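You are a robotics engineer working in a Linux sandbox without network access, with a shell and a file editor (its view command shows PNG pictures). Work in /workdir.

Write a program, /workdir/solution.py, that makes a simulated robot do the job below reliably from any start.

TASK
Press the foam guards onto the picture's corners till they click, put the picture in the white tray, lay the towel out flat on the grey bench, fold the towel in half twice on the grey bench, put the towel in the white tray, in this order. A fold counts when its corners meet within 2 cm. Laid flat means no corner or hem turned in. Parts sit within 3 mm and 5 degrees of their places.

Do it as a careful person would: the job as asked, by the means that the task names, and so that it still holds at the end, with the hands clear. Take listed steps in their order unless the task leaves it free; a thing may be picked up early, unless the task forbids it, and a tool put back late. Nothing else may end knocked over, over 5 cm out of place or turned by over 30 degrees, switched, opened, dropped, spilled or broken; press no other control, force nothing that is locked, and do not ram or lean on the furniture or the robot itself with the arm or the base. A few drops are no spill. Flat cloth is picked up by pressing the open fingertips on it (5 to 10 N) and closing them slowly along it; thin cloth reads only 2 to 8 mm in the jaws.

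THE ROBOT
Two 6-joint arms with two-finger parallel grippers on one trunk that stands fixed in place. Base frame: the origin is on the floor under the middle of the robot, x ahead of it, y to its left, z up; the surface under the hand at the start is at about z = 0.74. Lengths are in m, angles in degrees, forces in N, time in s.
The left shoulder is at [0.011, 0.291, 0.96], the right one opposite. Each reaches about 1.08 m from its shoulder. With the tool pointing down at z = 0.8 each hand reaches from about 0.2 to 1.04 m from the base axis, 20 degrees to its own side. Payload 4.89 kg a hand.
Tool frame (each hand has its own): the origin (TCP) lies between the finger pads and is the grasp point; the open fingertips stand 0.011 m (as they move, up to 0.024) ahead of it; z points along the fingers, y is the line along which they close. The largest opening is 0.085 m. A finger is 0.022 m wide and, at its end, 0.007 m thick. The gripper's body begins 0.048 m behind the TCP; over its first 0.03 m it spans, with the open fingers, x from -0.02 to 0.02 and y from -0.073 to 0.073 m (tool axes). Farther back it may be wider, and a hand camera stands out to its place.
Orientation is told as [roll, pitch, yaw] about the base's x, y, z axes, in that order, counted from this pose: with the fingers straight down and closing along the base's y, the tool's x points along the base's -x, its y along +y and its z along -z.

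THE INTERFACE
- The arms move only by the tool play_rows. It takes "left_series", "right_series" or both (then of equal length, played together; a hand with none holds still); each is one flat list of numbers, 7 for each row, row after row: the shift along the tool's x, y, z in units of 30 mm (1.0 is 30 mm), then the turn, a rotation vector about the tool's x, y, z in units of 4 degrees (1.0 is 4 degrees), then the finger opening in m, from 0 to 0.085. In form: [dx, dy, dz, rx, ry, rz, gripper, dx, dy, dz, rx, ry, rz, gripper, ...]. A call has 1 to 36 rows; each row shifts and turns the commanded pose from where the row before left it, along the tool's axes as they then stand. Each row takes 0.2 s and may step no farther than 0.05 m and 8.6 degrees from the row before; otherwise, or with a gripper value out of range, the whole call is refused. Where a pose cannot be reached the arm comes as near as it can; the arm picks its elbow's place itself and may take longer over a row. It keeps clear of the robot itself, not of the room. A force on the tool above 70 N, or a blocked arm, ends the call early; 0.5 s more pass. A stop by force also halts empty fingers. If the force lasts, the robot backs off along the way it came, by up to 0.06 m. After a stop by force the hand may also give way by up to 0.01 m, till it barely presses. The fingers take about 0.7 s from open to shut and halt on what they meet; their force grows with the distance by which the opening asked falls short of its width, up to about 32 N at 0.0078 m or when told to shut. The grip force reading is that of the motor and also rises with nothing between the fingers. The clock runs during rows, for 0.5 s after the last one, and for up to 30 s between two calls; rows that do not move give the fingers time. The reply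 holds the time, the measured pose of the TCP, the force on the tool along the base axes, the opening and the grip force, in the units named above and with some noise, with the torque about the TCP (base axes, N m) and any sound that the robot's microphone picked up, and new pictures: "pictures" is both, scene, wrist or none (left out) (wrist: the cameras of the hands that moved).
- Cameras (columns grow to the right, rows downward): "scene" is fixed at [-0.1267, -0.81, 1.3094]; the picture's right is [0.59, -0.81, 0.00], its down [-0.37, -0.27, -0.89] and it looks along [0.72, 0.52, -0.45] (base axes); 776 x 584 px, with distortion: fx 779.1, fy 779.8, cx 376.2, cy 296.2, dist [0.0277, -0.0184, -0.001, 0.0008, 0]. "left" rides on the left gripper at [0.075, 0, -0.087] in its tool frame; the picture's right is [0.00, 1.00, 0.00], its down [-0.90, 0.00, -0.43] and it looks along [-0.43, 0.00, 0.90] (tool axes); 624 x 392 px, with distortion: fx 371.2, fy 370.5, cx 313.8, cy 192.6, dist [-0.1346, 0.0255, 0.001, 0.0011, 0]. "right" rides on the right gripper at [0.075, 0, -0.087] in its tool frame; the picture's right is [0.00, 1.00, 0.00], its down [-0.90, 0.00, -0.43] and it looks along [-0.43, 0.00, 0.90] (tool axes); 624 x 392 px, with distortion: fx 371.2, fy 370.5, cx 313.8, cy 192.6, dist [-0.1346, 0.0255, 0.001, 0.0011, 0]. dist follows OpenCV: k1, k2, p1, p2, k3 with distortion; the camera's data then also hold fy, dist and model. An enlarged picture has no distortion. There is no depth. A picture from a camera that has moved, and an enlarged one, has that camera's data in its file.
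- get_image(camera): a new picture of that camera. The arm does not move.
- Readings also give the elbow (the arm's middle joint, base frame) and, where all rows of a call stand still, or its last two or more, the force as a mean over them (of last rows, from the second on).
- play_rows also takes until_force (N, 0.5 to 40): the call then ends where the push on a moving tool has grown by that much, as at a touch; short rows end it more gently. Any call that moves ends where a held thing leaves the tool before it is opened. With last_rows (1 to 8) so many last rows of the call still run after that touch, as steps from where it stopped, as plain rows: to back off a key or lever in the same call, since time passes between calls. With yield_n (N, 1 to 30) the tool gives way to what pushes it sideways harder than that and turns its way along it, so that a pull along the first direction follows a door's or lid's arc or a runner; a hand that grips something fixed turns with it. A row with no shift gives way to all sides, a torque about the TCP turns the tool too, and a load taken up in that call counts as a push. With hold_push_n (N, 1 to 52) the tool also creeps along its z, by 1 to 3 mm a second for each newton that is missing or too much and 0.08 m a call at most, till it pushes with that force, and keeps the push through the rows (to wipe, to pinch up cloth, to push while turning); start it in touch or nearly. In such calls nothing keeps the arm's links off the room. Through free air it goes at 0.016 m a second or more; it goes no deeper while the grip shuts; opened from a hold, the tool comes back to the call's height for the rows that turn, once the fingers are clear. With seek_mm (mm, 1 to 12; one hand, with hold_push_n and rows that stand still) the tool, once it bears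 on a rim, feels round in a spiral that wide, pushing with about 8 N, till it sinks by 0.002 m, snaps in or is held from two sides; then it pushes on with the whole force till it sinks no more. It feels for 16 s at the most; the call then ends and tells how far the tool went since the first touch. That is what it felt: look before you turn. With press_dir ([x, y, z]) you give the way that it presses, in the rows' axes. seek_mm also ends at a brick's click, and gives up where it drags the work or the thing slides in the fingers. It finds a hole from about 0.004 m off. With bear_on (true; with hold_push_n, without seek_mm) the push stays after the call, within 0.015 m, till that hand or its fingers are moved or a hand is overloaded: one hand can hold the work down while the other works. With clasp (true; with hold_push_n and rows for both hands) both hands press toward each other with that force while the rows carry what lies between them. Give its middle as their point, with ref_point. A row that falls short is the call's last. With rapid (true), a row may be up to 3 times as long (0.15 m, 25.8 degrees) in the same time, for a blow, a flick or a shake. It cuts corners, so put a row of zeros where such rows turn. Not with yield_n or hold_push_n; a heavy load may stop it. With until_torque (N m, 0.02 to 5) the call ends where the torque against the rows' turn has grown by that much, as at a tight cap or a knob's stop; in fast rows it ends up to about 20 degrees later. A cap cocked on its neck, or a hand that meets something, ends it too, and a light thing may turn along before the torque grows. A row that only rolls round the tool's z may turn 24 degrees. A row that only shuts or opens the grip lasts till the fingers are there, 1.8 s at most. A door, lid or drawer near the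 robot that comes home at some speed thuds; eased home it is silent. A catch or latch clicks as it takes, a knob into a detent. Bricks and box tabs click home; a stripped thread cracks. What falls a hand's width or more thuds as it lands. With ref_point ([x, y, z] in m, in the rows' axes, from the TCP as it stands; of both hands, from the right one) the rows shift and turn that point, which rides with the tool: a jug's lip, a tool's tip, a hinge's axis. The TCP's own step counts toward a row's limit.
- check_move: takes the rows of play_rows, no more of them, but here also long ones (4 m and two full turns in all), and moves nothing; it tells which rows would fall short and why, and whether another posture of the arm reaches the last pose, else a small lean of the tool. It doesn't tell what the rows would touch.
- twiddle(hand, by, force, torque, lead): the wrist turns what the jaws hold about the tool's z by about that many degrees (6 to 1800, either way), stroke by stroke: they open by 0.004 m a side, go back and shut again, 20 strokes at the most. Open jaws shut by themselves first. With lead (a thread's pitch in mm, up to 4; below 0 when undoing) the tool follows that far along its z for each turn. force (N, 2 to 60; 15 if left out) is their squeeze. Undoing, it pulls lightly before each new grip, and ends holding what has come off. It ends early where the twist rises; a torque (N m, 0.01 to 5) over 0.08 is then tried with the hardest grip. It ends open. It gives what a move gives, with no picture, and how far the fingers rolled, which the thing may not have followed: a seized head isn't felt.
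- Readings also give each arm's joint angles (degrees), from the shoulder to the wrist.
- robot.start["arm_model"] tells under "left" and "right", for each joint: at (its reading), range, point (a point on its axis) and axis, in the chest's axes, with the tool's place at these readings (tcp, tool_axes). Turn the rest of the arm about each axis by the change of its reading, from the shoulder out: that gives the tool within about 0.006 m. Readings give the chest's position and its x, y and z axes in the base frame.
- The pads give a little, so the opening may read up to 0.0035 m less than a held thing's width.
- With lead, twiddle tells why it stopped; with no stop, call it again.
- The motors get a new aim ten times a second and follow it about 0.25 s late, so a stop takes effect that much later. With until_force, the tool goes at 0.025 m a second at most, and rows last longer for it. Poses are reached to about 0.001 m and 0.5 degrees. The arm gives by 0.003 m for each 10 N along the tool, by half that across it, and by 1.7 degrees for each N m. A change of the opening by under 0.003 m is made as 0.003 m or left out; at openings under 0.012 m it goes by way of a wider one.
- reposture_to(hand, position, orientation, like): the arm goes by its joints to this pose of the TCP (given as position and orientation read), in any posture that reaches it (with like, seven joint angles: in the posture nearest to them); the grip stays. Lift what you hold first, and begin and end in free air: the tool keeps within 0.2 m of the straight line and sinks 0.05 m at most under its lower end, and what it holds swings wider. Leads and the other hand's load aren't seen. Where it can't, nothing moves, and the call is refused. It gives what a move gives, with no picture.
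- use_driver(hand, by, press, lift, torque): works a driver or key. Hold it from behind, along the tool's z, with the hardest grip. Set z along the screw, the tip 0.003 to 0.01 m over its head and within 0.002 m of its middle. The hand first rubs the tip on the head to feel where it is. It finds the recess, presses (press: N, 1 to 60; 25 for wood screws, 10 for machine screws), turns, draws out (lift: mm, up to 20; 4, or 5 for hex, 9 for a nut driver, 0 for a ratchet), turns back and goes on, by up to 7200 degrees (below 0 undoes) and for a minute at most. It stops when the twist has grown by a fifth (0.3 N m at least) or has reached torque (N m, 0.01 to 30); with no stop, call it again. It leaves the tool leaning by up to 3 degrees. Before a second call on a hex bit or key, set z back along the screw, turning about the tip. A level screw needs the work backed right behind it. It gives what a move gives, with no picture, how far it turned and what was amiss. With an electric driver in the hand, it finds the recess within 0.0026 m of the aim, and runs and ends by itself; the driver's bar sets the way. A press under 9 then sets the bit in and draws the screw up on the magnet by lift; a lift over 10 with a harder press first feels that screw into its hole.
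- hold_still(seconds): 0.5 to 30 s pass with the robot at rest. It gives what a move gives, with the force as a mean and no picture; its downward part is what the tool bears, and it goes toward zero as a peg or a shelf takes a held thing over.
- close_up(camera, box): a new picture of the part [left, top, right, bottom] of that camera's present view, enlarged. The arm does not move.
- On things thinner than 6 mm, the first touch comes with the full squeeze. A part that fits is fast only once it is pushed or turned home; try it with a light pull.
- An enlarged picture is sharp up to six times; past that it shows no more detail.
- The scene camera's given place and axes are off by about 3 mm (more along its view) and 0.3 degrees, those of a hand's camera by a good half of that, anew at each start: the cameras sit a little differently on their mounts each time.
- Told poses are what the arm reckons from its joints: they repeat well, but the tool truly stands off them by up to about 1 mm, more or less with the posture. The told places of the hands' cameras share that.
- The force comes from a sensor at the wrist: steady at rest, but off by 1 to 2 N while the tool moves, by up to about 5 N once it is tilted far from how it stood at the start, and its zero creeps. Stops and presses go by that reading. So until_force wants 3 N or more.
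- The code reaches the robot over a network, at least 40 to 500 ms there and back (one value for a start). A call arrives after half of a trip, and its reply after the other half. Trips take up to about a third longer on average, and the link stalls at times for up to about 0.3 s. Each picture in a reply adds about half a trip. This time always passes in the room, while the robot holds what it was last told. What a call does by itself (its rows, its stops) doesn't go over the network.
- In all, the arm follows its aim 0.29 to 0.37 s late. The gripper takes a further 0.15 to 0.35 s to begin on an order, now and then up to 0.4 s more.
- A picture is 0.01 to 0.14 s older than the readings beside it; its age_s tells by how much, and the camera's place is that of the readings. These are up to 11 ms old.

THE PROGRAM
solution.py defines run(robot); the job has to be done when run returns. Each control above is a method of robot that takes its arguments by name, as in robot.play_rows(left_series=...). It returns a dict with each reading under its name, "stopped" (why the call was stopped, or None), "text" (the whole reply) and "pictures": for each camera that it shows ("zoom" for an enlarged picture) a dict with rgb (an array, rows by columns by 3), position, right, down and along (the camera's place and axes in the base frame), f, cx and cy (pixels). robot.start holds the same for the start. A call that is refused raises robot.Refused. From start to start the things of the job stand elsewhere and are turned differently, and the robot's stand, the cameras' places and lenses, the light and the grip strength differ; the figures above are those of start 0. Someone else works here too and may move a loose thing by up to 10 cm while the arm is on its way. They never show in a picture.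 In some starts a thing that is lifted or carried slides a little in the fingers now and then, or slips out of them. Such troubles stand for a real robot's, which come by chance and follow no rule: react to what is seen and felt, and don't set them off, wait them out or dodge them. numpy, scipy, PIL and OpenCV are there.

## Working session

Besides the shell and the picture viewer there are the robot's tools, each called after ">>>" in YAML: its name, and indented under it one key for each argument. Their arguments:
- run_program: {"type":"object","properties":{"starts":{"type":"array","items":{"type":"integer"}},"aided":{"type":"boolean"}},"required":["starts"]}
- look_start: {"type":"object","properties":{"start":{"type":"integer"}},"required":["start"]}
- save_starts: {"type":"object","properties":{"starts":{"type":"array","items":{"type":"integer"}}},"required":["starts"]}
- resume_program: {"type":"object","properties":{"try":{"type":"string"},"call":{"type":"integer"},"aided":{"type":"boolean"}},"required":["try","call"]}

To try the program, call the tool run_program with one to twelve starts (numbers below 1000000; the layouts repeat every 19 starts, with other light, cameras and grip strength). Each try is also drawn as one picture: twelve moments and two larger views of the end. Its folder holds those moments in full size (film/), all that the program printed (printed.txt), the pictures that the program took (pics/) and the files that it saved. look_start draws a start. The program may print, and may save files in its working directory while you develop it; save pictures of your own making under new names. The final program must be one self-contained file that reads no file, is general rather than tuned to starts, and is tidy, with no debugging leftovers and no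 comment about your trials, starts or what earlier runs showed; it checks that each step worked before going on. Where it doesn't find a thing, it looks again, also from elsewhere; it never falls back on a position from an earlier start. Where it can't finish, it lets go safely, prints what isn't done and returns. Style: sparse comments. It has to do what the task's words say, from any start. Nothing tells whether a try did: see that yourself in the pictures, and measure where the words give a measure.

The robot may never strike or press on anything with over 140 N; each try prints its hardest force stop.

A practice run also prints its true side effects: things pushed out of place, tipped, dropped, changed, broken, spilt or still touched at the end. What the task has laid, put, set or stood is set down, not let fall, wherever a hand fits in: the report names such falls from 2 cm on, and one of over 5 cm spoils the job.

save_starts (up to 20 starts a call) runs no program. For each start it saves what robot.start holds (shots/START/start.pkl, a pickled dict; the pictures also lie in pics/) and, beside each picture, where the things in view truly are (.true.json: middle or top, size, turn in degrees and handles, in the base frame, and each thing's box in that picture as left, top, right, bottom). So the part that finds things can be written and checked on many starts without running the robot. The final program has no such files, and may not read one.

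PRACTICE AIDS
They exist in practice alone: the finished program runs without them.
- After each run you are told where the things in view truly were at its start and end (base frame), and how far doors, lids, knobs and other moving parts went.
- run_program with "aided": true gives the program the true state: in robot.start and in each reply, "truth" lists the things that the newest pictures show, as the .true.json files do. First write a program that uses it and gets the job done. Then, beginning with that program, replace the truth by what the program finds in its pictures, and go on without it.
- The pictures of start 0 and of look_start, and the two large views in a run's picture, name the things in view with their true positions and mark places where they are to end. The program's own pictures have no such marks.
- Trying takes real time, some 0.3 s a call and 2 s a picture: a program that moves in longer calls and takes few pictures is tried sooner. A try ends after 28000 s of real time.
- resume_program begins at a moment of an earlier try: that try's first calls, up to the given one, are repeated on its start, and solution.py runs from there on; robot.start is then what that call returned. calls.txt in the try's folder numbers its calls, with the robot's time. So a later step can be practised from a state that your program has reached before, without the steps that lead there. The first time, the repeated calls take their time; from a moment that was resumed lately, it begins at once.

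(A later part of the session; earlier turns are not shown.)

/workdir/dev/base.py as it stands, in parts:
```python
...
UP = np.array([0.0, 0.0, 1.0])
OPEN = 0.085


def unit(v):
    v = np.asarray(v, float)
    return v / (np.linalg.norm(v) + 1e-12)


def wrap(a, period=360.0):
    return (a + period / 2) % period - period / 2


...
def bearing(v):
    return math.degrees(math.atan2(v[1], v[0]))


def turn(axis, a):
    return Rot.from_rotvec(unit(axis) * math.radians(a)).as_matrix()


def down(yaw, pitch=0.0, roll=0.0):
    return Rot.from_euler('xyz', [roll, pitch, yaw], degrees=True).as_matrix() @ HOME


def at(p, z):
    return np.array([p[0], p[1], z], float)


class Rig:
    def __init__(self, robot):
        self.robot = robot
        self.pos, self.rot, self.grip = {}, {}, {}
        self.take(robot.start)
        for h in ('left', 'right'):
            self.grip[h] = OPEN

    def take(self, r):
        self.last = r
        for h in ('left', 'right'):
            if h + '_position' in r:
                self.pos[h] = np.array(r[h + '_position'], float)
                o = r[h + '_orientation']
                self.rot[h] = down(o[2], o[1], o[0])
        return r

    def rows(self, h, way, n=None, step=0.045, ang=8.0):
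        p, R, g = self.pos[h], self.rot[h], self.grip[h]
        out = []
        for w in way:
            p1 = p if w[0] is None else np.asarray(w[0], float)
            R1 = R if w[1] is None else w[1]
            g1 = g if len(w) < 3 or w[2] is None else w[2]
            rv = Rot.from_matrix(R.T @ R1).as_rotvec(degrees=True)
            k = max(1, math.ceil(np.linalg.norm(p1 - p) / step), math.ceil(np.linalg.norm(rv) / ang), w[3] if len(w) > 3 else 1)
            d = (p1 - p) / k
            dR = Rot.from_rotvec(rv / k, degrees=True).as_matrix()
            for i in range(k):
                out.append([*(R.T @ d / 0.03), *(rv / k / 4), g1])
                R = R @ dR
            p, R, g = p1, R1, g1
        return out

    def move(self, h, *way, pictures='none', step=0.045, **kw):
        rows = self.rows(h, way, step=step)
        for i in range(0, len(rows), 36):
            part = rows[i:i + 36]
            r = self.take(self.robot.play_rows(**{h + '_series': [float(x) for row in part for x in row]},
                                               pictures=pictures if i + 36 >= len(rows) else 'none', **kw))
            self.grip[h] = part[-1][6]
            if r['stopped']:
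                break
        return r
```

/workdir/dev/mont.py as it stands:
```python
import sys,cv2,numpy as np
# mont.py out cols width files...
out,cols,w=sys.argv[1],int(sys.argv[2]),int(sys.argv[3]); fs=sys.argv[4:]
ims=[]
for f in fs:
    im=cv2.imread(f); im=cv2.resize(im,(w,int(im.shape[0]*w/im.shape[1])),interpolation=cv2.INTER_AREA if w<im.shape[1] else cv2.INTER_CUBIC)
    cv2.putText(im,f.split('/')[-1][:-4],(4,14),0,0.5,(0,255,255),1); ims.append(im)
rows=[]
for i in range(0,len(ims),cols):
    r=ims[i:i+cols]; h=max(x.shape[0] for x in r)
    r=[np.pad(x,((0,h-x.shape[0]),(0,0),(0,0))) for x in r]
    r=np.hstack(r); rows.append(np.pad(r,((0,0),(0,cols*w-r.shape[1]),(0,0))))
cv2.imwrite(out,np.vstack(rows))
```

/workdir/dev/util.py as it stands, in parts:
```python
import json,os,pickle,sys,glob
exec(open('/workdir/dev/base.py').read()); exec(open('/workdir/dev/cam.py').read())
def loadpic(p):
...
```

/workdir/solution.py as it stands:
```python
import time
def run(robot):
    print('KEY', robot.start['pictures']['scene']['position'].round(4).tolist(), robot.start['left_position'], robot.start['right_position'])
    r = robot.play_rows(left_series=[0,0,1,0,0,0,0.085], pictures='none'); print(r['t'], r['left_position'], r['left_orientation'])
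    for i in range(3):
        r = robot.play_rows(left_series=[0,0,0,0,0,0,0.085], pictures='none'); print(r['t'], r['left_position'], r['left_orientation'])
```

>>> run_program:
  starts: [9,28,47,66,85,104,123,142,161,180,199,218]
  aided: true

```text
start 9: the program ran to its end; ended at 4 s after 4 calls; force stops 0; side effects: none; picture: runs/005_start9/film.png
truly, at the start (base frame, m): corner guard middle [0.774, 0.004, 0.763], turned 96.0 degrees; corner guard middle [0.699, -0.004, 0.763], turned 96.0 degrees; corner guard middle [0.764, 0.103, 0.763], turned 96.0 degrees; corner guard middle [0.688, 0.095, 0.763], turned 96.0 degrees; picture middle [0.566, 0.032, 0.764], turned 96.0 degrees; white tray top [0.516, -0.661, 0.744], turned -94.0 degrees; towel middle [0.536, -0.218, 0.761], its own corners [[0.495, -0.244, 0.743], [0.578, -0.324, 0.743], [0.561, -0.082, 0.743], [0.383, -0.206, 0.743]], 29% lying open; grey bench top [0.72, -0.32, 0.74], turned -90.0 degrees; picture board middle [0.644, 0.04, 0.749], turned 96.0 degrees; white tray middle [0.516, -0.661, 0.767], turned -94.0 degrees
truly, at the end (base frame, m): corner guard middle [0.774, 0.004, 0.763], turned 96.0 degrees; corner guard middle [0.699, -0.004, 0.763], turned 96.0 degrees; corner guard middle [0.764, 0.103, 0.763], turned 96.0 degrees; corner guard middle [0.688, 0.095, 0.763], turned 96.0 degrees; picture middle [0.566, 0.032, 0.764], turned 96.0 degrees; white tray top [0.516, -0.661, 0.744], turned -94.0 degrees; towel middle [0.536, -0.218, 0.761], its own corners [[0.495, -0.244, 0.743], [0.578, -0.324, 0.743], [0.561, -0.082, 0.743], [0.383, -0.206, 0.743]], 29% lying open; grey bench top [0.72, -0.32, 0.74], turned -90.0 degrees; picture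 board middle [0.644, 0.04, 0.749], turned 96.0 degrees; white tray middle [0.516, -0.661, 0.767], turned -94.0 degrees
KEY [0.7138, 0.589, 1.1962] [0.5986, 0.093, 1.0563] [0.5099, -0.3654, 0.9947]
1.5 [0.5984, 0.0932, 1.0264] [0.0, 0.0, 0.0]
2.4 [0.5984, 0.0932, 1.0264] [0.0, 0.0, 0.0]
3.4 [0.5984, 0.0932, 1.0264] [0.0, 0.0, 0.0]
4.4 [0.5984, 0.0932, 1.0264] [0.0, 0.0, 0.0]

start 28: the program ran to its end; ended at 5 s after 4 calls; force stops 0; side effects: none; picture: runs/005_start28/film.png
truly, at the start (base frame, m): corner guard middle [0.774, 0.004, 0.763], turned 96.0 degrees; corner guard middle [0.699, -0.004, 0.763], turned 96.0 degrees; corner guard middle [0.764, 0.104, 0.763], turned 96.0 degrees; corner guard middle [0.688, 0.096, 0.763], turned 96.0 degrees; picture middle [0.566, 0.032, 0.764], turned 96.0 degrees; white tray top [0.516, -0.66, 0.744], turned -94.0 degrees; towel middle [0.536, -0.218, 0.761], its own corners [[0.495, -0.244, 0.743], [0.578, -0.324, 0.743], [0.562, -0.082, 0.743], [0.383, -0.206, 0.743]], 29% lying open; grey bench top [0.72, -0.32, 0.74], turned -90.0 degrees; picture board middle [0.644, 0.04, 0.749], turned 96.0 degrees; white tray middle [0.516, -0.66, 0.767], turned -94.0 degrees
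truly, at the end (base frame, m): corner guard middle [0.774, 0.004, 0.763], turned 96.0 degrees; corner guard middle [0.699, -0.004, 0.763], turned 96.0 degrees; corner guard middle [0.764, 0.104, 0.763], turned 96.0 degrees; corner guard middle [0.688, 0.096, 0.763], turned 96.0 degrees; picture middle [0.566, 0.032, 0.764], turned 96.0 degrees; white tray top [0.516, -0.66, 0.744], turned -94.0 degrees; towel middle [0.536, -0.218, 0.761], its own corners [[0.495, -0.244, 0.743], [0.578, -0.324, 0.743], [0.562, -0.082, 0.743], [0.383, -0.206, 0.743]], 29% lying open; grey bench top [0.72, -0.32, 0.74], turned -90.0 degrees; picture board middle [0.644, 0.04, 0.749], turned 96.0 degrees; white tray middle [0.516, -0.66, 0.767], turned -94.0 degrees
KEY [0.4931, 0.9765, 1.1479] [0.5597, 0.031, 1.0638] [0.5847, -0.4497, 1.0818]
1.1 [0.5595, 0.0306, 1.0337] [0.0, 0.0, 0.0]
2.3 [0.5596, 0.0306, 1.0338] [0.0, 0.0, 0.0]
3.5 [0.5596, 0.0306, 1.0338] [0.0, 0.0, 0.0]
4.7 [0.5596, 0.0306, 1.0338] [0.0, 0.0, 0.0]

start 47: the program ran to its end; ended at 4 s after 4 calls; force stops 0; side effects: none; picture: runs/005_start47/film.png
truly, at the start (base frame, m): corner guard middle [0.774, 0.004, 0.763], turned 96.0 degrees; corner guard middle [0.699, -0.004, 0.763], turned 96.0 degrees; corner guard middle [0.764, 0.103, 0.763], turned 96.0 degrees; corner guard middle [0.688, 0.095, 0.763], turned 96.0 degrees; picture middle [0.566, 0.032, 0.764], turned 96.0 degrees; white tray top [0.516, -0.661, 0.744], turned -94.0 degrees; towel middle [0.536, -0.218, 0.761], its own corners [[0.495, -0.244, 0.743], [0.578, -0.324, 0.743], [0.561, -0.082, 0.743], [0.383, -0.206, 0.743]], 29% lying open; grey bench top [0.72, -0.32, 0.74], turned -90.0 degrees; picture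 board middle [0.644, 0.04, 0.749], turned 96.0 degrees; white tray middle [0.516, -0.661, 0.767], turned -94.0 degrees
truly, at the end (base frame, m): corner guard middle [0.774, 0.004, 0.763], turned 96.0 degrees; corner guard middle [0.699, -0.004, 0.763], turned 96.0 degrees; corner guard middle [0.764, 0.103, 0.763], turned 96.0 degrees; corner guard middle [0.688, 0.095, 0.763], turned 96.0 degrees; picture middle [0.566, 0.032, 0.764], turned 96.0 degrees; white tray top [0.516, -0.661, 0.744], turned -94.0 degrees; towel middle [0.536, -0.218, 0.761], its own corners [[0.495, -0.244, 0.743], [0.578, -0.324, 0.743], [0.561, -0.082, 0.743], [0.383, -0.206, 0.743]], 29% lying open; grey bench top [0.72, -0.32, 0.74], turned -90.0 degrees; picture board middle [0.644, 0.04, 0.749], turned 96.0 degrees; white tray middle [0.516, -0.661, 0.767], turned -94.0 degrees
KEY [0.6388, 0.6127, 1.1523] [0.5543, 0.0817, 1.013] [0.6005, -0.4301, 1.0594]
1.6 [0.5543, 0.0817, 0.9834] [0.0, 0.0, -0.1]
2.6 [0.5543, 0.0817, 0.9834] [0.0, 0.0, -0.1]
3.5 [0.5543, 0.0816, 0.9834] [0.0, 0.0, -0.1]
4.4 [0.5543, 0.0817, 0.9834] [0.0, 0.0, -0.1]

start 66: the program ran to its end; ended at 5 s after 4 calls; force stops 0; side effects: none; picture: runs/005_start66/film.png
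truly, at the start (base frame, m): corner guard middle [0.774, 0.004, 0.763], turned 96.0 degrees; corner guard middle [0.699, -0.004, 0.763], turned 96.0 degrees; corner guard middle [0.764, 0.104, 0.763], turned 96.0 degrees; corner guard middle [0.688, 0.096, 0.763], turned 96.0 degrees; picture middle [0.566, 0.032, 0.764], turned 96.0 degrees; white tray top [0.516, -0.66, 0.744], turned -94.0 degrees; towel middle [0.536, -0.218, 0.761], its own corners [[0.495, -0.244, 0.743], [0.578, -0.324, 0.743], [0.562, -0.082, 0.743], [0.383, -0.206, 0.743]], 29% lying open; grey bench top [0.72, -0.32, 0.74], turned -90.0 degrees; picture board middle [0.644, 0.04, 0.749], turned 96.0 degrees; white tray middle [0.516, -0.66, 0.767], turned -94.0 degrees
truly, at the end (base frame, m): corner guard middle [0.774, 0.004, 0.763], turned 96.0 degrees; corner guard middle [0.699, -0.004, 0.763], turned 96.0 degrees; corner guard middle [0.764, 0.104, 0.763], turned 96.0 degrees; corner guard middle [0.688, 0.096, 0.763], turned 96.0 degrees; picture middle [0.566, 0.032, 0.764], turned 96.0 degrees; white tray top [0.516, -0.66, 0.744], turned -94.0 degrees; towel middle [0.536, -0.218, 0.761], its own corners [[0.495, -0.244, 0.743], [0.578, -0.324, 0.743], [0.562, -0.082, 0.743], [0.383, -0.206, 0.743]], 29% lying open; grey bench top [0.72, -0.32, 0.74], turned -90.0 degrees; picture board middle [0.644, 0.04, 0.749], turned 96.0 degrees; white tray middle [0.516, -0.66, 0.767], turned -94.0 degrees
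KEY [0.261, 0.5871, 1.109] [0.6101, 0.0341, 1.0107] [0.4964, -0.3603, 1.0641]
1.6 [0.6098, 0.0338, 0.9808] [0.0, 0.0, 0.1]
2.6 [0.6098, 0.0338, 0.9808] [0.0, 0.0, 0.1]
3.6 [0.6098, 0.0338, 0.9808] [0.0, 0.0, 0.1]
4.5 [0.6098, 0.0338, 0.9808] [0.0, 0.0, 0.1]

start 85: the program ran to its end; ended at 5 s after 4 calls; force stops 0; side effects: none; picture: runs/005_start85/film.png
truly, at the start (base frame, m): corner guard middle [0.774, 0.004, 0.763], turned 96.0 degrees; corner guard middle [0.699, -0.004, 0.763], turned 96.0 degrees; corner guard middle [0.764, 0.103, 0.763], turned 96.0 degrees; corner guard middle [0.688, 0.095, 0.763], turned 96.0 degrees; picture middle [0.566, 0.032, 0.764], turned 96.0 degrees; white tray top [0.516, -0.661, 0.744], turned -94.0 degrees; towel middle [0.536, -0.218, 0.761], its own corners [[0.495, -0.244, 0.743], [0.578, -0.324, 0.743], [0.561, -0.082, 0.743], [0.383, -0.206, 0.743]], 29% lying open; grey bench top [0.72, -0.32, 0.74], turned -90.0 degrees; picture board middle [0.644, 0.04, 0.749], turned 96.0 degrees; white tray middle [0.516, -0.661, 0.767], turned -94.0 degrees
truly, at the end (base frame, m): corner guard middle [0.774, 0.004, 0.763], turned 96.0 degrees; corner guard middle [0.699, -0.004, 0.763], turned 96.0 degrees; corner guard middle [0.764, 0.103, 0.763], turned 96.0 degrees; corner guard middle [0.688, 0.095, 0.763], turned 96.0 degrees; picture middle [0.566, 0.032, 0.764], turned 96.0 degrees; white tray top [0.516, -0.661, 0.744], turned -94.0 degrees; towel middle [0.536, -0.218, 0.761], its own corners [[0.495, -0.244, 0.743], [0.578, -0.324, 0.743], [0.561, -0.082, 0.743], [0.383, -0.206, 0.743]], 29% lying open; grey bench top [0.72, -0.32, 0.74], turned -90.0 degrees; picture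 board middle [0.644, 0.04, 0.749], turned 96.0 degrees; white tray middle [0.516, -0.661, 0.767], turned -94.0 degrees
KEY [-0.0556, -1.004, 1.2338] [0.5547, 0.0798, 1.0458] [0.5995, -0.4393, 1.0159]
1.7 [0.5549, 0.0797, 1.0158] [0.0, 0.0, 0.0]
2.8 [0.5549, 0.0797, 1.0158] [0.0, 0.0, 0.0]
4.0 [0.5549, 0.0797, 1.0158] [0.0, 0.0, 0.0]
5.1 [0.5549, 0.0797, 1.0158] [0.0, 0.0, 0.0]

start 104: the program ran to its end; ended at 4 s after 4 calls; force stops 0; side effects: none; picture: runs/005_start104/film.png
truly, at the start (base frame, m): corner guard middle [0.774, 0.004, 0.763], turned 96.0 degrees; corner guard middle [0.699, -0.004, 0.763], turned 96.0 degrees; corner guard middle [0.764, 0.104, 0.763], turned 96.0 degrees; corner guard middle [0.688, 0.096, 0.763], turned 96.0 degrees; picture middle [0.566, 0.032, 0.764], turned 96.0 degrees; white tray top [0.516, -0.66, 0.744], turned -94.0 degrees; towel middle [0.536, -0.218, 0.761], its own corners [[0.495, -0.244, 0.743], [0.578, -0.324, 0.743], [0.562, -0.082, 0.743], [0.383, -0.206, 0.743]], 29% lying open; grey bench top [0.72, -0.32, 0.74], turned -90.0 degrees; picture board middle [0.644, 0.04, 0.749], turned 96.0 degrees; white tray middle [0.516, -0.66, 0.767], turned -94.0 degrees
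truly, at the end (base frame, m): corner guard middle [0.774, 0.004, 0.763], turned 96.0 degrees; corner guard middle [0.699, -0.004, 0.763], turned 96.0 degrees; corner guard middle [0.764, 0.104, 0.763], turned 96.0 degrees; corner guard middle [0.688, 0.096, 0.763], turned 96.0 degrees; picture middle [0.566, 0.032, 0.764], turned 96.0 degrees; white tray top [0.516, -0.66, 0.744], turned -94.0 degrees; towel middle [0.536, -0.218, 0.761], its own corners [[0.495, -0.244, 0.743], [0.578, -0.324, 0.743], [0.562, -0.082, 0.743], [0.383, -0.206, 0.743]], 29% lying open; grey bench top [0.72, -0.32, 0.74], turned -90.0 degrees; picture board middle [0.644, 0.04, 0.749], turned 96.0 degrees; white tray middle [0.516, -0.66, 0.767], turned -94.0 degrees
KEY [0.2544, 0.5539, 1.2206] [0.6426, 0.0742, 1.0009] [0.4948, -0.3509, 1.0639]
0.9 [0.6426, 0.0738, 0.9711] [0.0, 0.0, 0.0]
1.9 [0.6426, 0.0738, 0.971] [0.0, 0.0, 0.0]
2.9 [0.6426, 0.0738, 0.971] [0.0, 0.0, 0.0]
3.9 [0.6426, 0.0738, 0.971] [0.0, 0.0, 0.0]

start 123: the program ran to its end; ended at 4 s after 4 calls; force stops 0; side effects: none; picture: runs/005_start123/film.png
truly, at the start (base frame, m): corner guard middle [0.774, 0.004, 0.763], turned 96.0 degrees; corner guard middle [0.699, -0.004, 0.763], turned 96.0 degrees; corner guard middle [0.764, 0.103, 0.763], turned 96.0 degrees; corner guard middle [0.688, 0.095, 0.763], turned 96.0 degrees; picture middle [0.566, 0.032, 0.764], turned 96.0 degrees; white tray top [0.516, -0.661, 0.744], turned -94.0 degrees; towel middle [0.536, -0.218, 0.761], its own corners [[0.495, -0.244, 0.743], [0.578, -0.324, 0.743], [0.561, -0.082, 0.743], [0.383, -0.206, 0.743]], 29% lying open; grey bench top [0.72, -0.32, 0.74], turned -90.0 degrees; picture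 board middle [0.644, 0.04, 0.749], turned 96.0 degrees; white tray middle [0.516, -0.661, 0.767], turned -94.0 degrees
truly, at the end (base frame, m): corner guard middle [0.774, 0.004, 0.763], turned 96.0 degrees; corner guard middle [0.699, -0.004, 0.763], turned 96.0 degrees; corner guard middle [0.764, 0.103, 0.763], turned 96.0 degrees; corner guard middle [0.688, 0.095, 0.763], turned 96.0 degrees; picture middle [0.566, 0.032, 0.764], turned 96.0 degrees; white tray top [0.516, -0.661, 0.744], turned -94.0 degrees; towel middle [0.536, -0.218, 0.761], its own corners [[0.495, -0.244, 0.743], [0.578, -0.324, 0.743], [0.561, -0.082, 0.743], [0.383, -0.206, 0.743]], 29% lying open; grey bench top [0.72, -0.32, 0.74], turned -90.0 degrees; picture board middle [0.644, 0.04, 0.749], turned 96.0 degrees; white tray middle [0.516, -0.661, 0.767], turned -94.0 degrees
KEY [0.2633, 0.5683, 1.1845] [0.5596, 0.0357, 1.0817] [0.6093, -0.4797, 1.0708]
1.0 [0.5594, 0.0356, 1.0519] [0.1, 0.0, 0.0]
2.1 [0.5594, 0.0356, 1.0521] [0.0, 0.0, 0.0]
3.2 [0.5594, 0.0356, 1.0521] [0.0, 0.0, 0.0]
4.2 [0.5594, 0.0356, 1.0521] [0.0, 0.0, 0.0]

start 142: the program ran to its end; ended at 5 s after 4 calls; force stops 0; side effects: none; picture: runs/005_start142/film.png
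truly, at the start (base frame, m): corner guard middle [0.774, 0.004, 0.763], turned 96.0 degrees; corner guard middle [0.699, -0.004, 0.763], turned 96.0 degrees; corner guard middle [0.764, 0.104, 0.763], turned 96.0 degrees; corner guard middle [0.688, 0.096, 0.763], turned 96.0 degrees; picture middle [0.566, 0.032, 0.764], turned 96.0 degrees; white tray top [0.516, -0.66, 0.744], turned -94.0 degrees; towel middle [0.536, -0.218, 0.761], its own corners [[0.495, -0.244, 0.743], [0.578, -0.324, 0.743], [0.562, -0.082, 0.743], [0.383, -0.206, 0.743]], 29% lying open; grey bench top [0.72, -0.32, 0.74], turned -90.0 degrees; picture board middle [0.644, 0.04, 0.749], turned 96.0 degrees; white tray middle [0.516, -0.66, 0.767], turned -94.0 degrees
truly, at the end (base frame, m): corner guard middle [0.774, 0.004, 0.763], turned 96.0 degrees; corner guard middle [0.699, -0.004, 0.763], turned 96.0 degrees; corner guard middle [0.764, 0.104, 0.763], turned 96.0 degrees; corner guard middle [0.688, 0.096, 0.763], turned 96.0 degrees; picture middle [0.566, 0.032, 0.764], turned 96.0 degrees; white tray top [0.516, -0.66, 0.744], turned -94.0 degrees; towel middle [0.536, -0.218, 0.761], its own corners [[0.495, -0.244, 0.743], [0.578, -0.324, 0.743], [0.562, -0.082, 0.743], [0.383, -0.206, 0.743]], 29% lying open; grey bench top [0.72, -0.32, 0.74], turned -90.0 degrees; picture board middle [0.644, 0.04, 0.749], turned 96.0 degrees; white tray middle [0.516, -0.66, 0.767], turned -94.0 degrees
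KEY [0.2784, 0.9277, 1.252] [0.6447, 0.0522, 0.9952] [0.5589, -0.5381, 1.0549]
1.6 [0.6444, 0.052, 0.9651] [0.0, 0.0, 0.0]
2.6 [0.6444, 0.052, 0.9651] [0.0, 0.0, 0.0]
3.7 [0.6444, 0.052, 0.9651] [0.0, 0.0, 0.0]
4.7 [0.6444, 0.052, 0.9651] [0.0, 0.0, 0.0]

start 161: the program ran to its end; ended at 5 s after 4 calls; force stops 0; side effects: none; picture: runs/005_start161/film.png
truly, at the start (base frame, m): corner guard middle [0.774, 0.004, 0.763], turned 96.0 degrees; corner guard middle [0.699, -0.004, 0.763], turned 96.0 degrees; corner guard middle [0.764, 0.104, 0.763], turned 96.0 degrees; corner guard middle [0.688, 0.096, 0.763], turned 96.0 degrees; picture middle [0.566, 0.032, 0.764], turned 96.0 degrees; white tray top [0.516, -0.66, 0.744], turned -94.0 degrees; towel middle [0.536, -0.218, 0.761], its own corners [[0.495, -0.244, 0.743], [0.578, -0.324, 0.743], [0.562, -0.082, 0.743], [0.383, -0.206, 0.743]], 29% lying open; grey bench top [0.72, -0.32, 0.74], turned -90.0 degrees; picture board middle [0.644, 0.04, 0.749], turned 96.0 degrees; white tray middle [0.516, -0.66, 0.767], turned -94.0 degrees
truly, at the end (base frame, m): corner guard middle [0.774, 0.004, 0.763], turned 96.0 degrees; corner guard middle [0.699, -0.004, 0.763], turned 96.0 degrees; corner guard middle [0.764, 0.104, 0.763], turned 96.0 degrees; corner guard middle [0.688, 0.096, 0.763], turned 96.0 degrees; picture middle [0.566, 0.032, 0.764], turned 96.0 degrees; white tray top [0.516, -0.66, 0.744], turned -94.0 degrees; towel middle [0.536, -0.218, 0.761], its own corners [[0.495, -0.244, 0.743], [0.578, -0.324, 0.743], [0.562, -0.082, 0.743], [0.383, -0.206, 0.743]], 29% lying open; grey bench top [0.72, -0.32, 0.74], turned -90.0 degrees; picture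 board middle [0.644, 0.04, 0.749], turned 96.0 degrees; white tray middle [0.516, -0.66, 0.767], turned -94.0 degrees
KEY [-0.1009, -0.9383, 1.2783] [0.5532, 0.0929, 1.0566] [0.4548, -0.4096, 1.058]
1.6 [0.553, 0.0926, 1.0269] [0.0, -0.1, 0.0]
2.8 [0.5529, 0.0926, 1.0269] [0.0, -0.1, 0.0]
3.9 [0.5529, 0.0926, 1.027] [0.0, -0.1, 0.0]
5.0 [0.5529, 0.0926, 1.0269] [0.0, -0.1, 0.0]

start 180: the program ran to its end; ended at 4 s after 4 calls; force stops 0; side effects: none; picture: runs/005_start180/film.png
truly, at the start (base frame, m): corner guard middle [0.774, 0.004, 0.763], turned 96.0 degrees; corner guard middle [0.699, -0.004, 0.763], turned 96.0 degrees; corner guard middle [0.764, 0.103, 0.763], turned 96.0 degrees; corner guard middle [0.688, 0.095, 0.763], turned 96.0 degrees; picture middle [0.566, 0.032, 0.764], turned 96.0 degrees; white tray top [0.516, -0.661, 0.744], turned -94.0 degrees; towel middle [0.536, -0.218, 0.761], its own corners [[0.495, -0.244, 0.743], [0.578, -0.324, 0.743], [0.561, -0.082, 0.743], [0.383, -0.206, 0.743]], 29% lying open; grey bench top [0.72, -0.32, 0.74], turned -90.0 degrees; picture board middle [0.644, 0.04, 0.749], turned 96.0 degrees; white tray middle [0.516, -0.661, 0.767], turned -94.0 degrees
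truly, at the end (base frame, m): corner guard middle [0.774, 0.004, 0.763], turned 96.0 degrees; corner guard middle [0.699, -0.004, 0.763], turned 96.0 degrees; corner guard middle [0.764, 0.103, 0.763], turned 96.0 degrees; corner guard middle [0.688, 0.095, 0.763], turned 96.0 degrees; picture middle [0.566, 0.032, 0.764], turned 96.0 degrees; white tray top [0.516, -0.661, 0.744], turned -94.0 degrees; towel middle [0.536, -0.218, 0.761], its own corners [[0.495, -0.244, 0.743], [0.578, -0.324, 0.743], [0.561, -0.082, 0.743], [0.383, -0.206, 0.743]], 29% lying open; grey bench top [0.72, -0.32, 0.74], turned -90.0 degrees; picture board middle [0.644, 0.04, 0.749], turned 96.0 degrees; white tray middle [0.516, -0.661, 0.767], turned -94.0 degrees
KEY [0.8288, 0.5507, 1.2201] [0.5521, 0.097, 1.0186] [0.5124, -0.3609, 1.0236]
1.6 [0.5519, 0.0971, 0.9885] [0.0, 0.0, 0.0]
2.5 [0.5519, 0.0971, 0.9885] [0.0, 0.0, 0.0]
3.4 [0.5519, 0.0971, 0.9885] [0.0, 0.0, 0.0]
4.3 [0.5519, 0.0971, 0.9885] [0.0, 0.0, 0.0]

start 199: the program ran to its end; ended at 5 s after 4 calls; force stops 0; side effects: none; picture: runs/005_start199/film.png
truly, at the start (base frame, m): corner guard middle [0.774, 0.004, 0.763], turned 96.0 degrees; corner guard middle [0.699, -0.004, 0.763], turned 96.0 degrees; corner guard middle [0.764, 0.103, 0.763], turned 96.0 degrees; corner guard middle [0.688, 0.095, 0.763], turned 96.0 degrees; picture middle [0.566, 0.032, 0.764], turned 96.0 degrees; white tray top [0.516, -0.661, 0.744], turned -94.0 degrees; towel middle [0.536, -0.218, 0.761], its own corners [[0.495, -0.244, 0.743], [0.578, -0.324, 0.743], [0.561, -0.082, 0.743], [0.383, -0.206, 0.743]], 29% lying open; grey bench top [0.72, -0.32, 0.74], turned -90.0 degrees;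 picture board middle [0.644, 0.04, 0.749], turned 96.0 degrees; white tray middle [0.516, -0.661, 0.767], turned -94.0 degrees
truly, at the end (base frame, m): corner guard middle [0.774, 0.004, 0.763], turned 96.0 degrees; corner guard middle [0.699, -0.004, 0.763], turned 96.0 degrees; corner guard middle [0.764, 0.103, 0.763], turned 96.0 degrees; corner guard middle [0.688, 0.095, 0.763], turned 96.0 degrees; picture middle [0.566, 0.032, 0.764], turned 96.0 degrees; white tray top [0.516, -0.661, 0.744], turned -94.0 degrees; towel middle [0.536, -0.218, 0.761], its own corners [[0.495, -0.244, 0.743], [0.578, -0.324, 0.743], [0.561, -0.082, 0.743], [0.383, -0.206, 0.743]], 29% lying open; grey bench top [0.72, -0.32, 0.74], turned -90.0 degrees; picture board middle [0.644, 0.04, 0.749], turned 96.0 degrees; white tray middle [0.516, -0.661, 0.767], turned -94.0 degrees
KEY [-0.0365, -0.9966, 1.2815] [0.5589, 0.0426, 1.0446] [0.6112, -0.4216, 1.0333]
1.6 [0.559, 0.0422, 1.0148] [0.0, 0.0, 0.0]
2.6 [0.559, 0.0422, 1.0148] [0.0, 0.0, 0.0]
3.5 [0.559, 0.0422, 1.0148] [0.0, 0.0, 0.0]
4.5 [0.559, 0.0422, 1.0148] [0.0, 0.0, 0.0]

start 218: the program ran to its end; ended at 5 s after 4 calls; force stops 0; side effects: none; picture: runs/005_start218/film.png
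truly, at the start (base frame, m): corner guard middle [0.774, 0.004, 0.763], turned 96.0 degrees; corner guard middle [0.699, -0.004, 0.763], turned 96.0 degrees; corner guard middle [0.764, 0.104, 0.763], turned 96.0 degrees; corner guard middle [0.688, 0.096, 0.763], turned 96.0 degrees; picture middle [0.566, 0.032, 0.764], turned 96.0 degrees; white tray top [0.516, -0.66, 0.744], turned -94.0 degrees; towel middle [0.536, -0.218, 0.761], its own corners [[0.495, -0.244, 0.743], [0.578, -0.324, 0.743], [0.562, -0.082, 0.743], [0.383, -0.206, 0.743]], 29% lying open; grey bench top [0.72, -0.32, 0.74], turned -90.0 degrees; picture board middle [0.644, 0.04, 0.749], turned 96.0 degrees; white tray middle [0.516, -0.66, 0.767], turned -94.0 degrees
truly, at the end (base frame, m): corner guard middle [0.774, 0.004, 0.763], turned 96.0 degrees; corner guard middle [0.699, -0.004, 0.763], turned 96.0 degrees; corner guard middle [0.764, 0.104, 0.763], turned 96.0 degrees; corner guard middle [0.688, 0.096, 0.763], turned 96.0 degrees; picture middle [0.566, 0.032, 0.764], turned 96.0 degrees; white tray top [0.516, -0.66, 0.744], turned -94.0 degrees; towel middle [0.536, -0.218, 0.761], its own corners [[0.495, -0.244, 0.743], [0.578, -0.324, 0.743], [0.562, -0.082, 0.743], [0.383, -0.206, 0.743]], 29% lying open; grey bench top [0.72, -0.32, 0.74], turned -90.0 degrees; picture board middle [0.644, 0.04, 0.749], turned 96.0 degrees; white tray middle [0.516, -0.66, 0.767], turned -94.0 degrees
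KEY [1.0026, 0.4767, 1.2057] [0.5545, 0.0794, 1.0616] [0.5158, -0.4289, 1.0492]
1.0 [0.5543, 0.0789, 1.0315] [0.0, 0.1, 0.0]
2.2 [0.5543, 0.0789, 1.0317] [-0.1, 0.1, 0.0]
3.3 [0.5543, 0.0789, 1.0317] [-0.1, 0.1, 0.0]
4.4 [0.5543, 0.0789, 1.0317] [-0.1, 0.1, 0.0]
```

```bash
cd /workdir; python3 dev/mont.py pics/m.png 4 480 runs/005*/pics/000_scene.png;  python3 dev/mont.py pics/m2.png 4 480 runs/005*/pics/000_right.png
```

```text
(no output)
```

View /workdir/pics/m2.png

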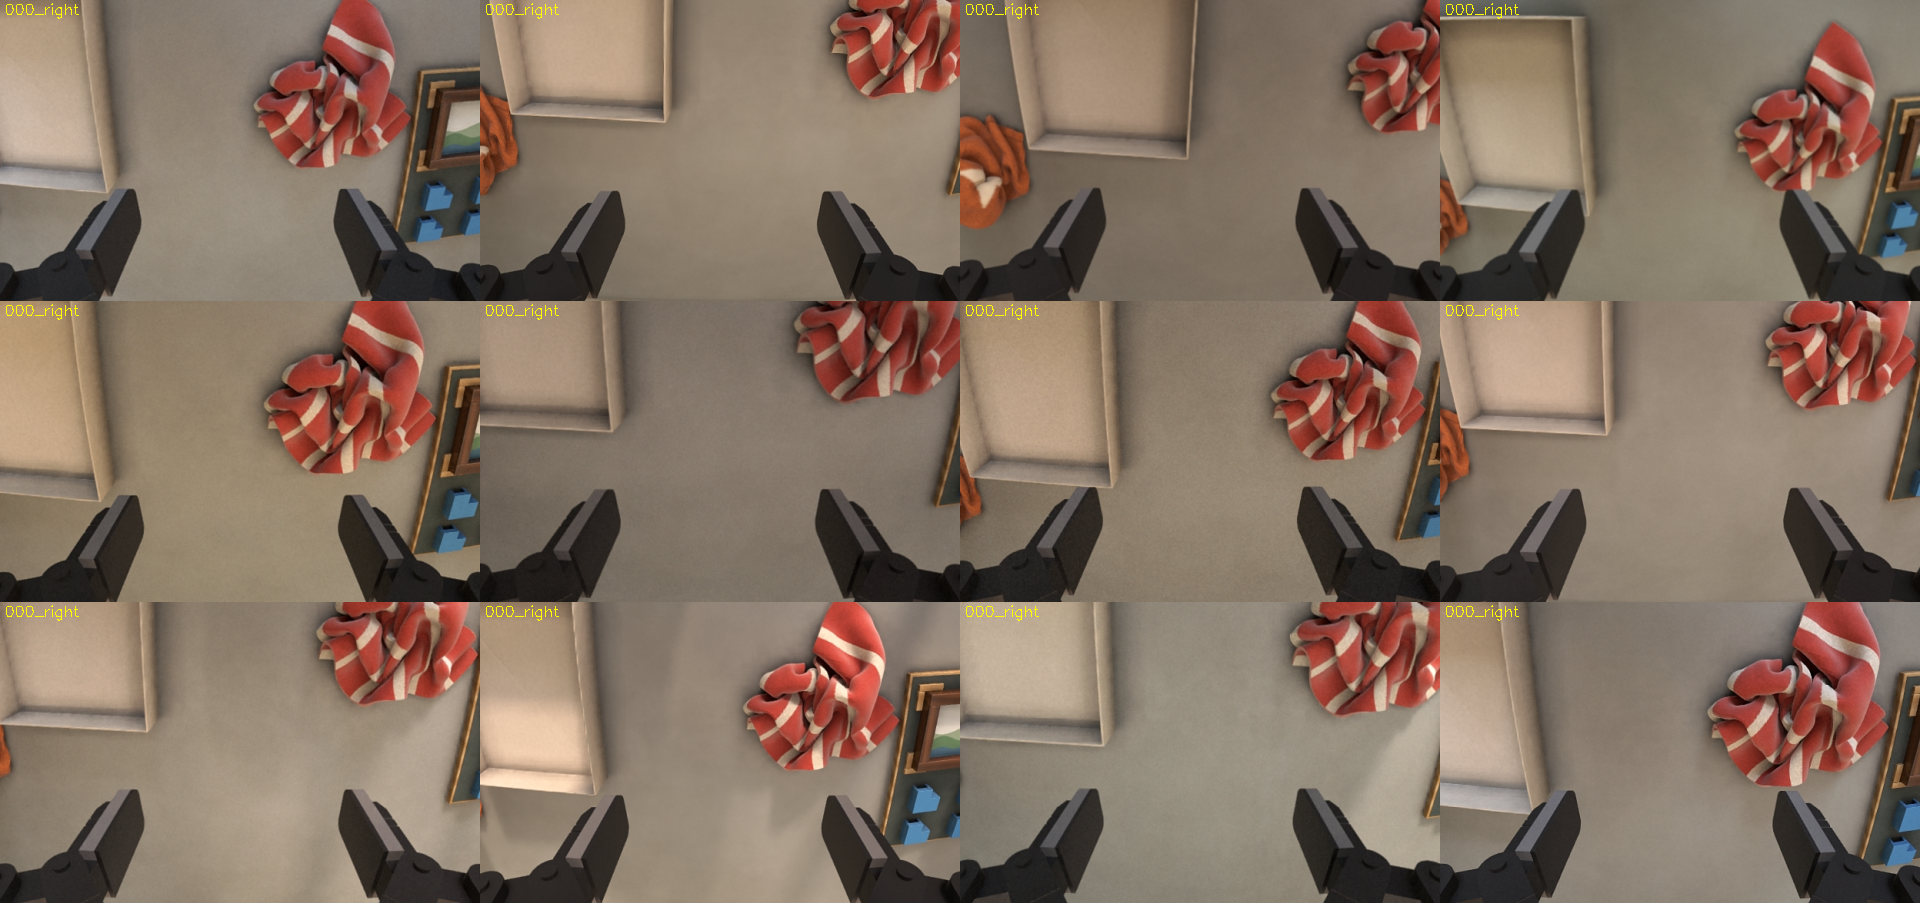

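```bash
cd /workdir; python3 - <<'E'
s=open('dev/base.py').read()
s=s[:s.index('class Rig')]
s+='''class Rig:
    """Plays straight moves for one or both hands and keeps track of the commanded poses."""

    def __init__(self, robot):
        self.robot = robot
        self.last = robot.start
        self.pos, self.rot = {}, {}
        self.grip = {h: OPEN for h in HANDS}
        self.sync(HANDS)

    def measured(self, h):
        o = self.last[h + '_orientation']
        return np.array(self.last[h + '_position'], float), down(o[2], o[1], o[0])

    def sync(self, hands):
        for h in hands:
            self.pos[h], self.rot[h] = self.measured(h)

    def rows(self, legs, step=0.045, angle=8.0):
        """A leg maps hands to (position, rotation, opening), None for no change, and 'rows' to a least count."""
        hands = [h for h in HANDS if any(h in leg for leg in legs)]
        now = {h: (self.pos[h], self.rot[h], self.grip[h]) for h in hands}
        out, states = {h: [] for h in hands}, {h: [] for h in hands}
        for leg in legs:
            goal, spin, n = {}, {}, leg.get('rows', 1)
            for h in hands:
                want = (*leg.get(h, ()), None, None, None)
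                goal[h] = tuple(a if b is None else b for a, b in zip(now[h], want))
                spin[h] = Rot.from_matrix(now[h][1].T @ goal[h][1]).as_rotvec(degrees=True)
                n = max(n, math.ceil(np.linalg.norm(goal[h][0] - now[h][0]) / leg.get('step', step)),
                        math.ceil(np.linalg.norm(spin[h]) / angle))
            for h in hands:
                p, R, _ = now[h]
                d, dR = (goal[h][0] - p) / n, Rot.from_rotvec(spin[h] / n, degrees=True).as_matrix()
                for _ in range(n):
                    out[h].append([*(R.T @ d / 0.03), *(spin[h] / n / 4), goal[h][2]])
                    p, R = p + d, R @ dR
                    states[h].append((p, R))
                now[h] = (p, R, goal[h][2])
        return out, states

    def go(self, *legs, step=0.045, pictures='none', **options):
        rows, states = self.rows(legs, step)
        total = len(next(iter(rows.values())))
        for i in range(0, total, 36):
            end = min(i + 36, total)
            series = {h + '_series': [float(x) for row in rows[h][i:end] for x in row] for h in rows}
            r = self.last = self.robot.play_rows(pictures=pictures if end == total else 'none', **series, **options)
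            for h in rows:
                self.pos[h], self.rot[h] = states[h][end - 1]
                self.grip[h] = rows[h][end - 1][6]
            if r['stopped'] or 'hold_push_n' in options or 'out of reach' in r['text']:
                self.sync(rows)
            if r['stopped']:
                break
        return r

    def move(self, h, *way, **options):
        return self.go(*[{h: w} for w in way], **options)
'''
s=s.replace("OPEN = 0.085","OPEN = 0.085\nHANDS = ('left', 'right')")
open('dev/base.py','w').write(s)
E
cat > dev/exp.py <<'E'
def log(*a):
    with open('log.txt','a') as f: print(*a, file=f)
def notes(r):
    return ' | '.join(l for l in r['text'].split('\n') if not l.startswith(('left_','right_','chest','t:','left joints','right joints')))[:260]
def brief(r, *hs):
    return f"t {r['t']} " + ' '.join(f"{h[0]} {r[h+'_position']} {r[h+'_orientation']} F {r[h+'_force']} gap {r[h+'_finger_gap']} gf {r[h+'_finger_force']}" for h in hs) + ' ' + notes(r)
def thing(r, name):
    return [t for t in r['truth'] if t['name']==name]
KEYS=[0.7138,0.4931,0.6388,0.261,-0.0556,0.2544,0.2633,0.2784,-0.1009,0.8288,-0.0365,1.0026]
def variant(robot):
    return int(np.argmin(np.abs(np.array(KEYS)-robot.start['pictures']['scene']['position'][0])))
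def tw(r):
    t = thing(r,'towel')
    return (t[0]['own_corners'], t[0]['lies_open'], t[0]['top_z']) if t else None
TIP=0.0235
def tipat(p,R,g=None): return (np.asarray(p,float)-TIP*R[:,2], R, g)
def tilt(R,d,a):
    # lean so that the fingers point toward d
    return turn(np.cross(d,UP),a)@R
def pinch(g, spots, w=0.04, push=7, pics='none'):
    g.go({h:tipat(at(p,0.82),R,w) for h,(p,R) in spots.items()}, {h:tipat(at(p,0.757),R,w) for h,(p,R) in spots.items()})
    for h,(p,R) in spots.items():
        r = g.move(h,(g.pos[h]-0.03*UP,), until_force=4); log(' touch',brief(r,h)[:110])
    ws=list(np.arange(w-0.006,0.011,-0.006))+[0.0]
    r = g.go(*[{h:(None,None,x) for h in spots} for x in ws], hold_push_n=push, pictures=pics); log(' pinch',brief(r,*spots))
    return r
def flat_lab(g, robot, v):
    C = np.array(thing(robot.start,'towel')[0]['own_corners'])
    m = np.array(thing(robot.start,'towel')[0]['centre'])
    e = unit(at(C[2]-C[3],0)); n = np.cross(e, UP)
    if n@(m-C[2])<0: n=-n
    R = down(wrap(bearing(e)-90,180))
    pinch(g,{'left':(C[2]-e*0.022+n*0.010,R),'right':(C[3]+e*0.022+n*0.010,R)})
    cy=-0.27; S={'left':1,'right':-1}; X=np.array([1.,0,0])
    def P(x,z,w,a=0,gr=None,**k): return {**{h:tipat([x,cy+S[h]*w/2,z],tilt(down(0),X,a),gr) for h in HANDS},**k}
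    g.go({h:(at(g.pos[h],0.95),) for h in HANDS}, P(0.55,1.17,0.18))
    r=g.go(P(0.55,1.17,0.27), until_force=3); log('taut',brief(r,*HANDS))
    w=g.pos['left'][1]-g.pos['right'][1]-0.003
    r=g.go(P(0.80,1.17,w,45,step=0.03),dict(P(0.80,1.17,w,45),rows=4),P(0.42,0.79,w,0,step=0.025),P(0.375,0.752,w,0,step=0.02),P(0.375,0.752,w,0,0.04,rows=3),P(0.365,0.85,w,0,0.04),pictures='scene')
    log('laid',brief(r,*HANDS),tw(r))
    return r
def top(g,c,z=1.1):
    r=g.go({'left':(np.array([0.5,0.15,1.05]),down(0),0.085),'right':(np.array([c[0],c[1],z]),down(0,20),0.085)},pictures='both'); return r
E
cat > dev/e5.py <<'E'
V=[ # phi,a,b,w,tilt0,tilt1,dir
 (0,25,12,40,0,0,1),(0,25,12,40,0,40,1),(0,25,12,40,30,0,-1),(45,22,22,40,0,0,1),(45,22,22,40,0,40,1),(90,14,18,40,0,0,1),
 (90,14,18,40,0,40,1),(0,18,5,30,0,40,1),(135,14,14,40,0,40,1),(90,14,10,40,0,40,1),(0,18,5,30,0,0,1),(0,14,8,40,0,40,1)]
def fold(g, src, dst, phi,a,b,w,t0,t1,push=7):
    e = unit(at(src['left']-src['right'],0)); d = unit(at(dst['left']+dst['right']-src['left']-src['right'],0))
    S={'left':1,'right':-1}; spots={}; R0={}; ends={}
    e2 = unit(at(dst['left']-dst['right'],0))
    for h in HANDS:
        close = math.cos(math.radians(phi))*(-S[h]*e)+math.sin(math.radians(phi))*d
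        y = wrap(bearing(close)-90,180)
        if abs(abs(y)-90)<20: y = y%180-180 if h=='left' else y%180
        R0[h]=down(y)
        spots[h]=(src[h]-S[h]*e*a/1000+d*b/1000, tilt(R0[h],d,t0))
    pinch(g,spots,w/1000,push)
    L=np.linalg.norm(dst['left']+dst['right']-src['left']-src['right'])/2
    sep=np.linalg.norm(spots['left'][0]-spots['right'][0]); mid=(dst['left']+dst['right'])/2
    for h in HANDS: ends[h]=mid+S[h]*e2*sep/2-d*(b/1000+0.008)
    legs=[]
    for s in np.linspace(0,1,13)[1:]:
        u=(1-math.cos(math.pi*s))/2
        legs.append({h:tipat(at(spots[h][0]*(1-u)+ends[h]*u, 0.746+0.014*u+0.33*L*math.sin(math.pi*s)), tilt(R0[h],d,t0*(1-u)-t1*u)) for h in HANDS})
    r=g.go(*legs,step=0.03,pictures='scene'); log(' held',brief(r,*HANDS),tw(r))
    r=g.go({**{h:(None,None,0.03) for h in HANDS},'rows':3},{h:(g.pos[h]-0.04*g.rot[h][:,2]+0.01*UP,) for h in HANDS},{h:(at(g.pos[h]+d*0.04,0.9),R0[h]) for h in HANDS},step=0.025)
def run(robot):
    g = Rig(robot); v=variant(robot); phi,a,b,w,t0,t1,dr=V[v]; log('V',v,V[v])
    flat_lab(g,robot,v)
    r=top(g,[0.58,-0.27]); C=np.array(tw(r)[0]); log('FLAT',tw(r))
    far={'left':C[1],'right':C[0]}; near={'left':C[2],'right':C[3]}
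    fold(g,*((far,near) if dr>0 else (near,far)),phi,a,b,w,t0,t1)
    r=top(g,[0.58,-0.27]); C=np.array(tw(r)[0]); log('FOLD1',tw(r), 'ERR',((C[1]-C[2])*1000).round(),((C[0]-C[3])*1000).round())
    A=(C[1]+C[2])/2; B=(C[0]+C[3])/2; n=np.cross(unit(at(A-B,0)),UP)*dr*0.205
    if dr>0: src={'left':A+n,'right':A}; dst={'left':B+n,'right':B}
    else: src={'left':A,'right':A+n}; dst={'left':B,'right':B+n}
    fold(g,src,dst,phi,a,b,w,t0,t1)
    r=top(g,[0.55,-0.3],1.0); C=np.array(tw(r)[0]); log('FOLD2',tw(r),'ERR',((C-C.mean(0))*1000).round()[:,:2].tolist())
E
cat dev/base.py dev/cam.py dev/exp.py dev/e5.py > solution.py
```

```text
(no output)
```

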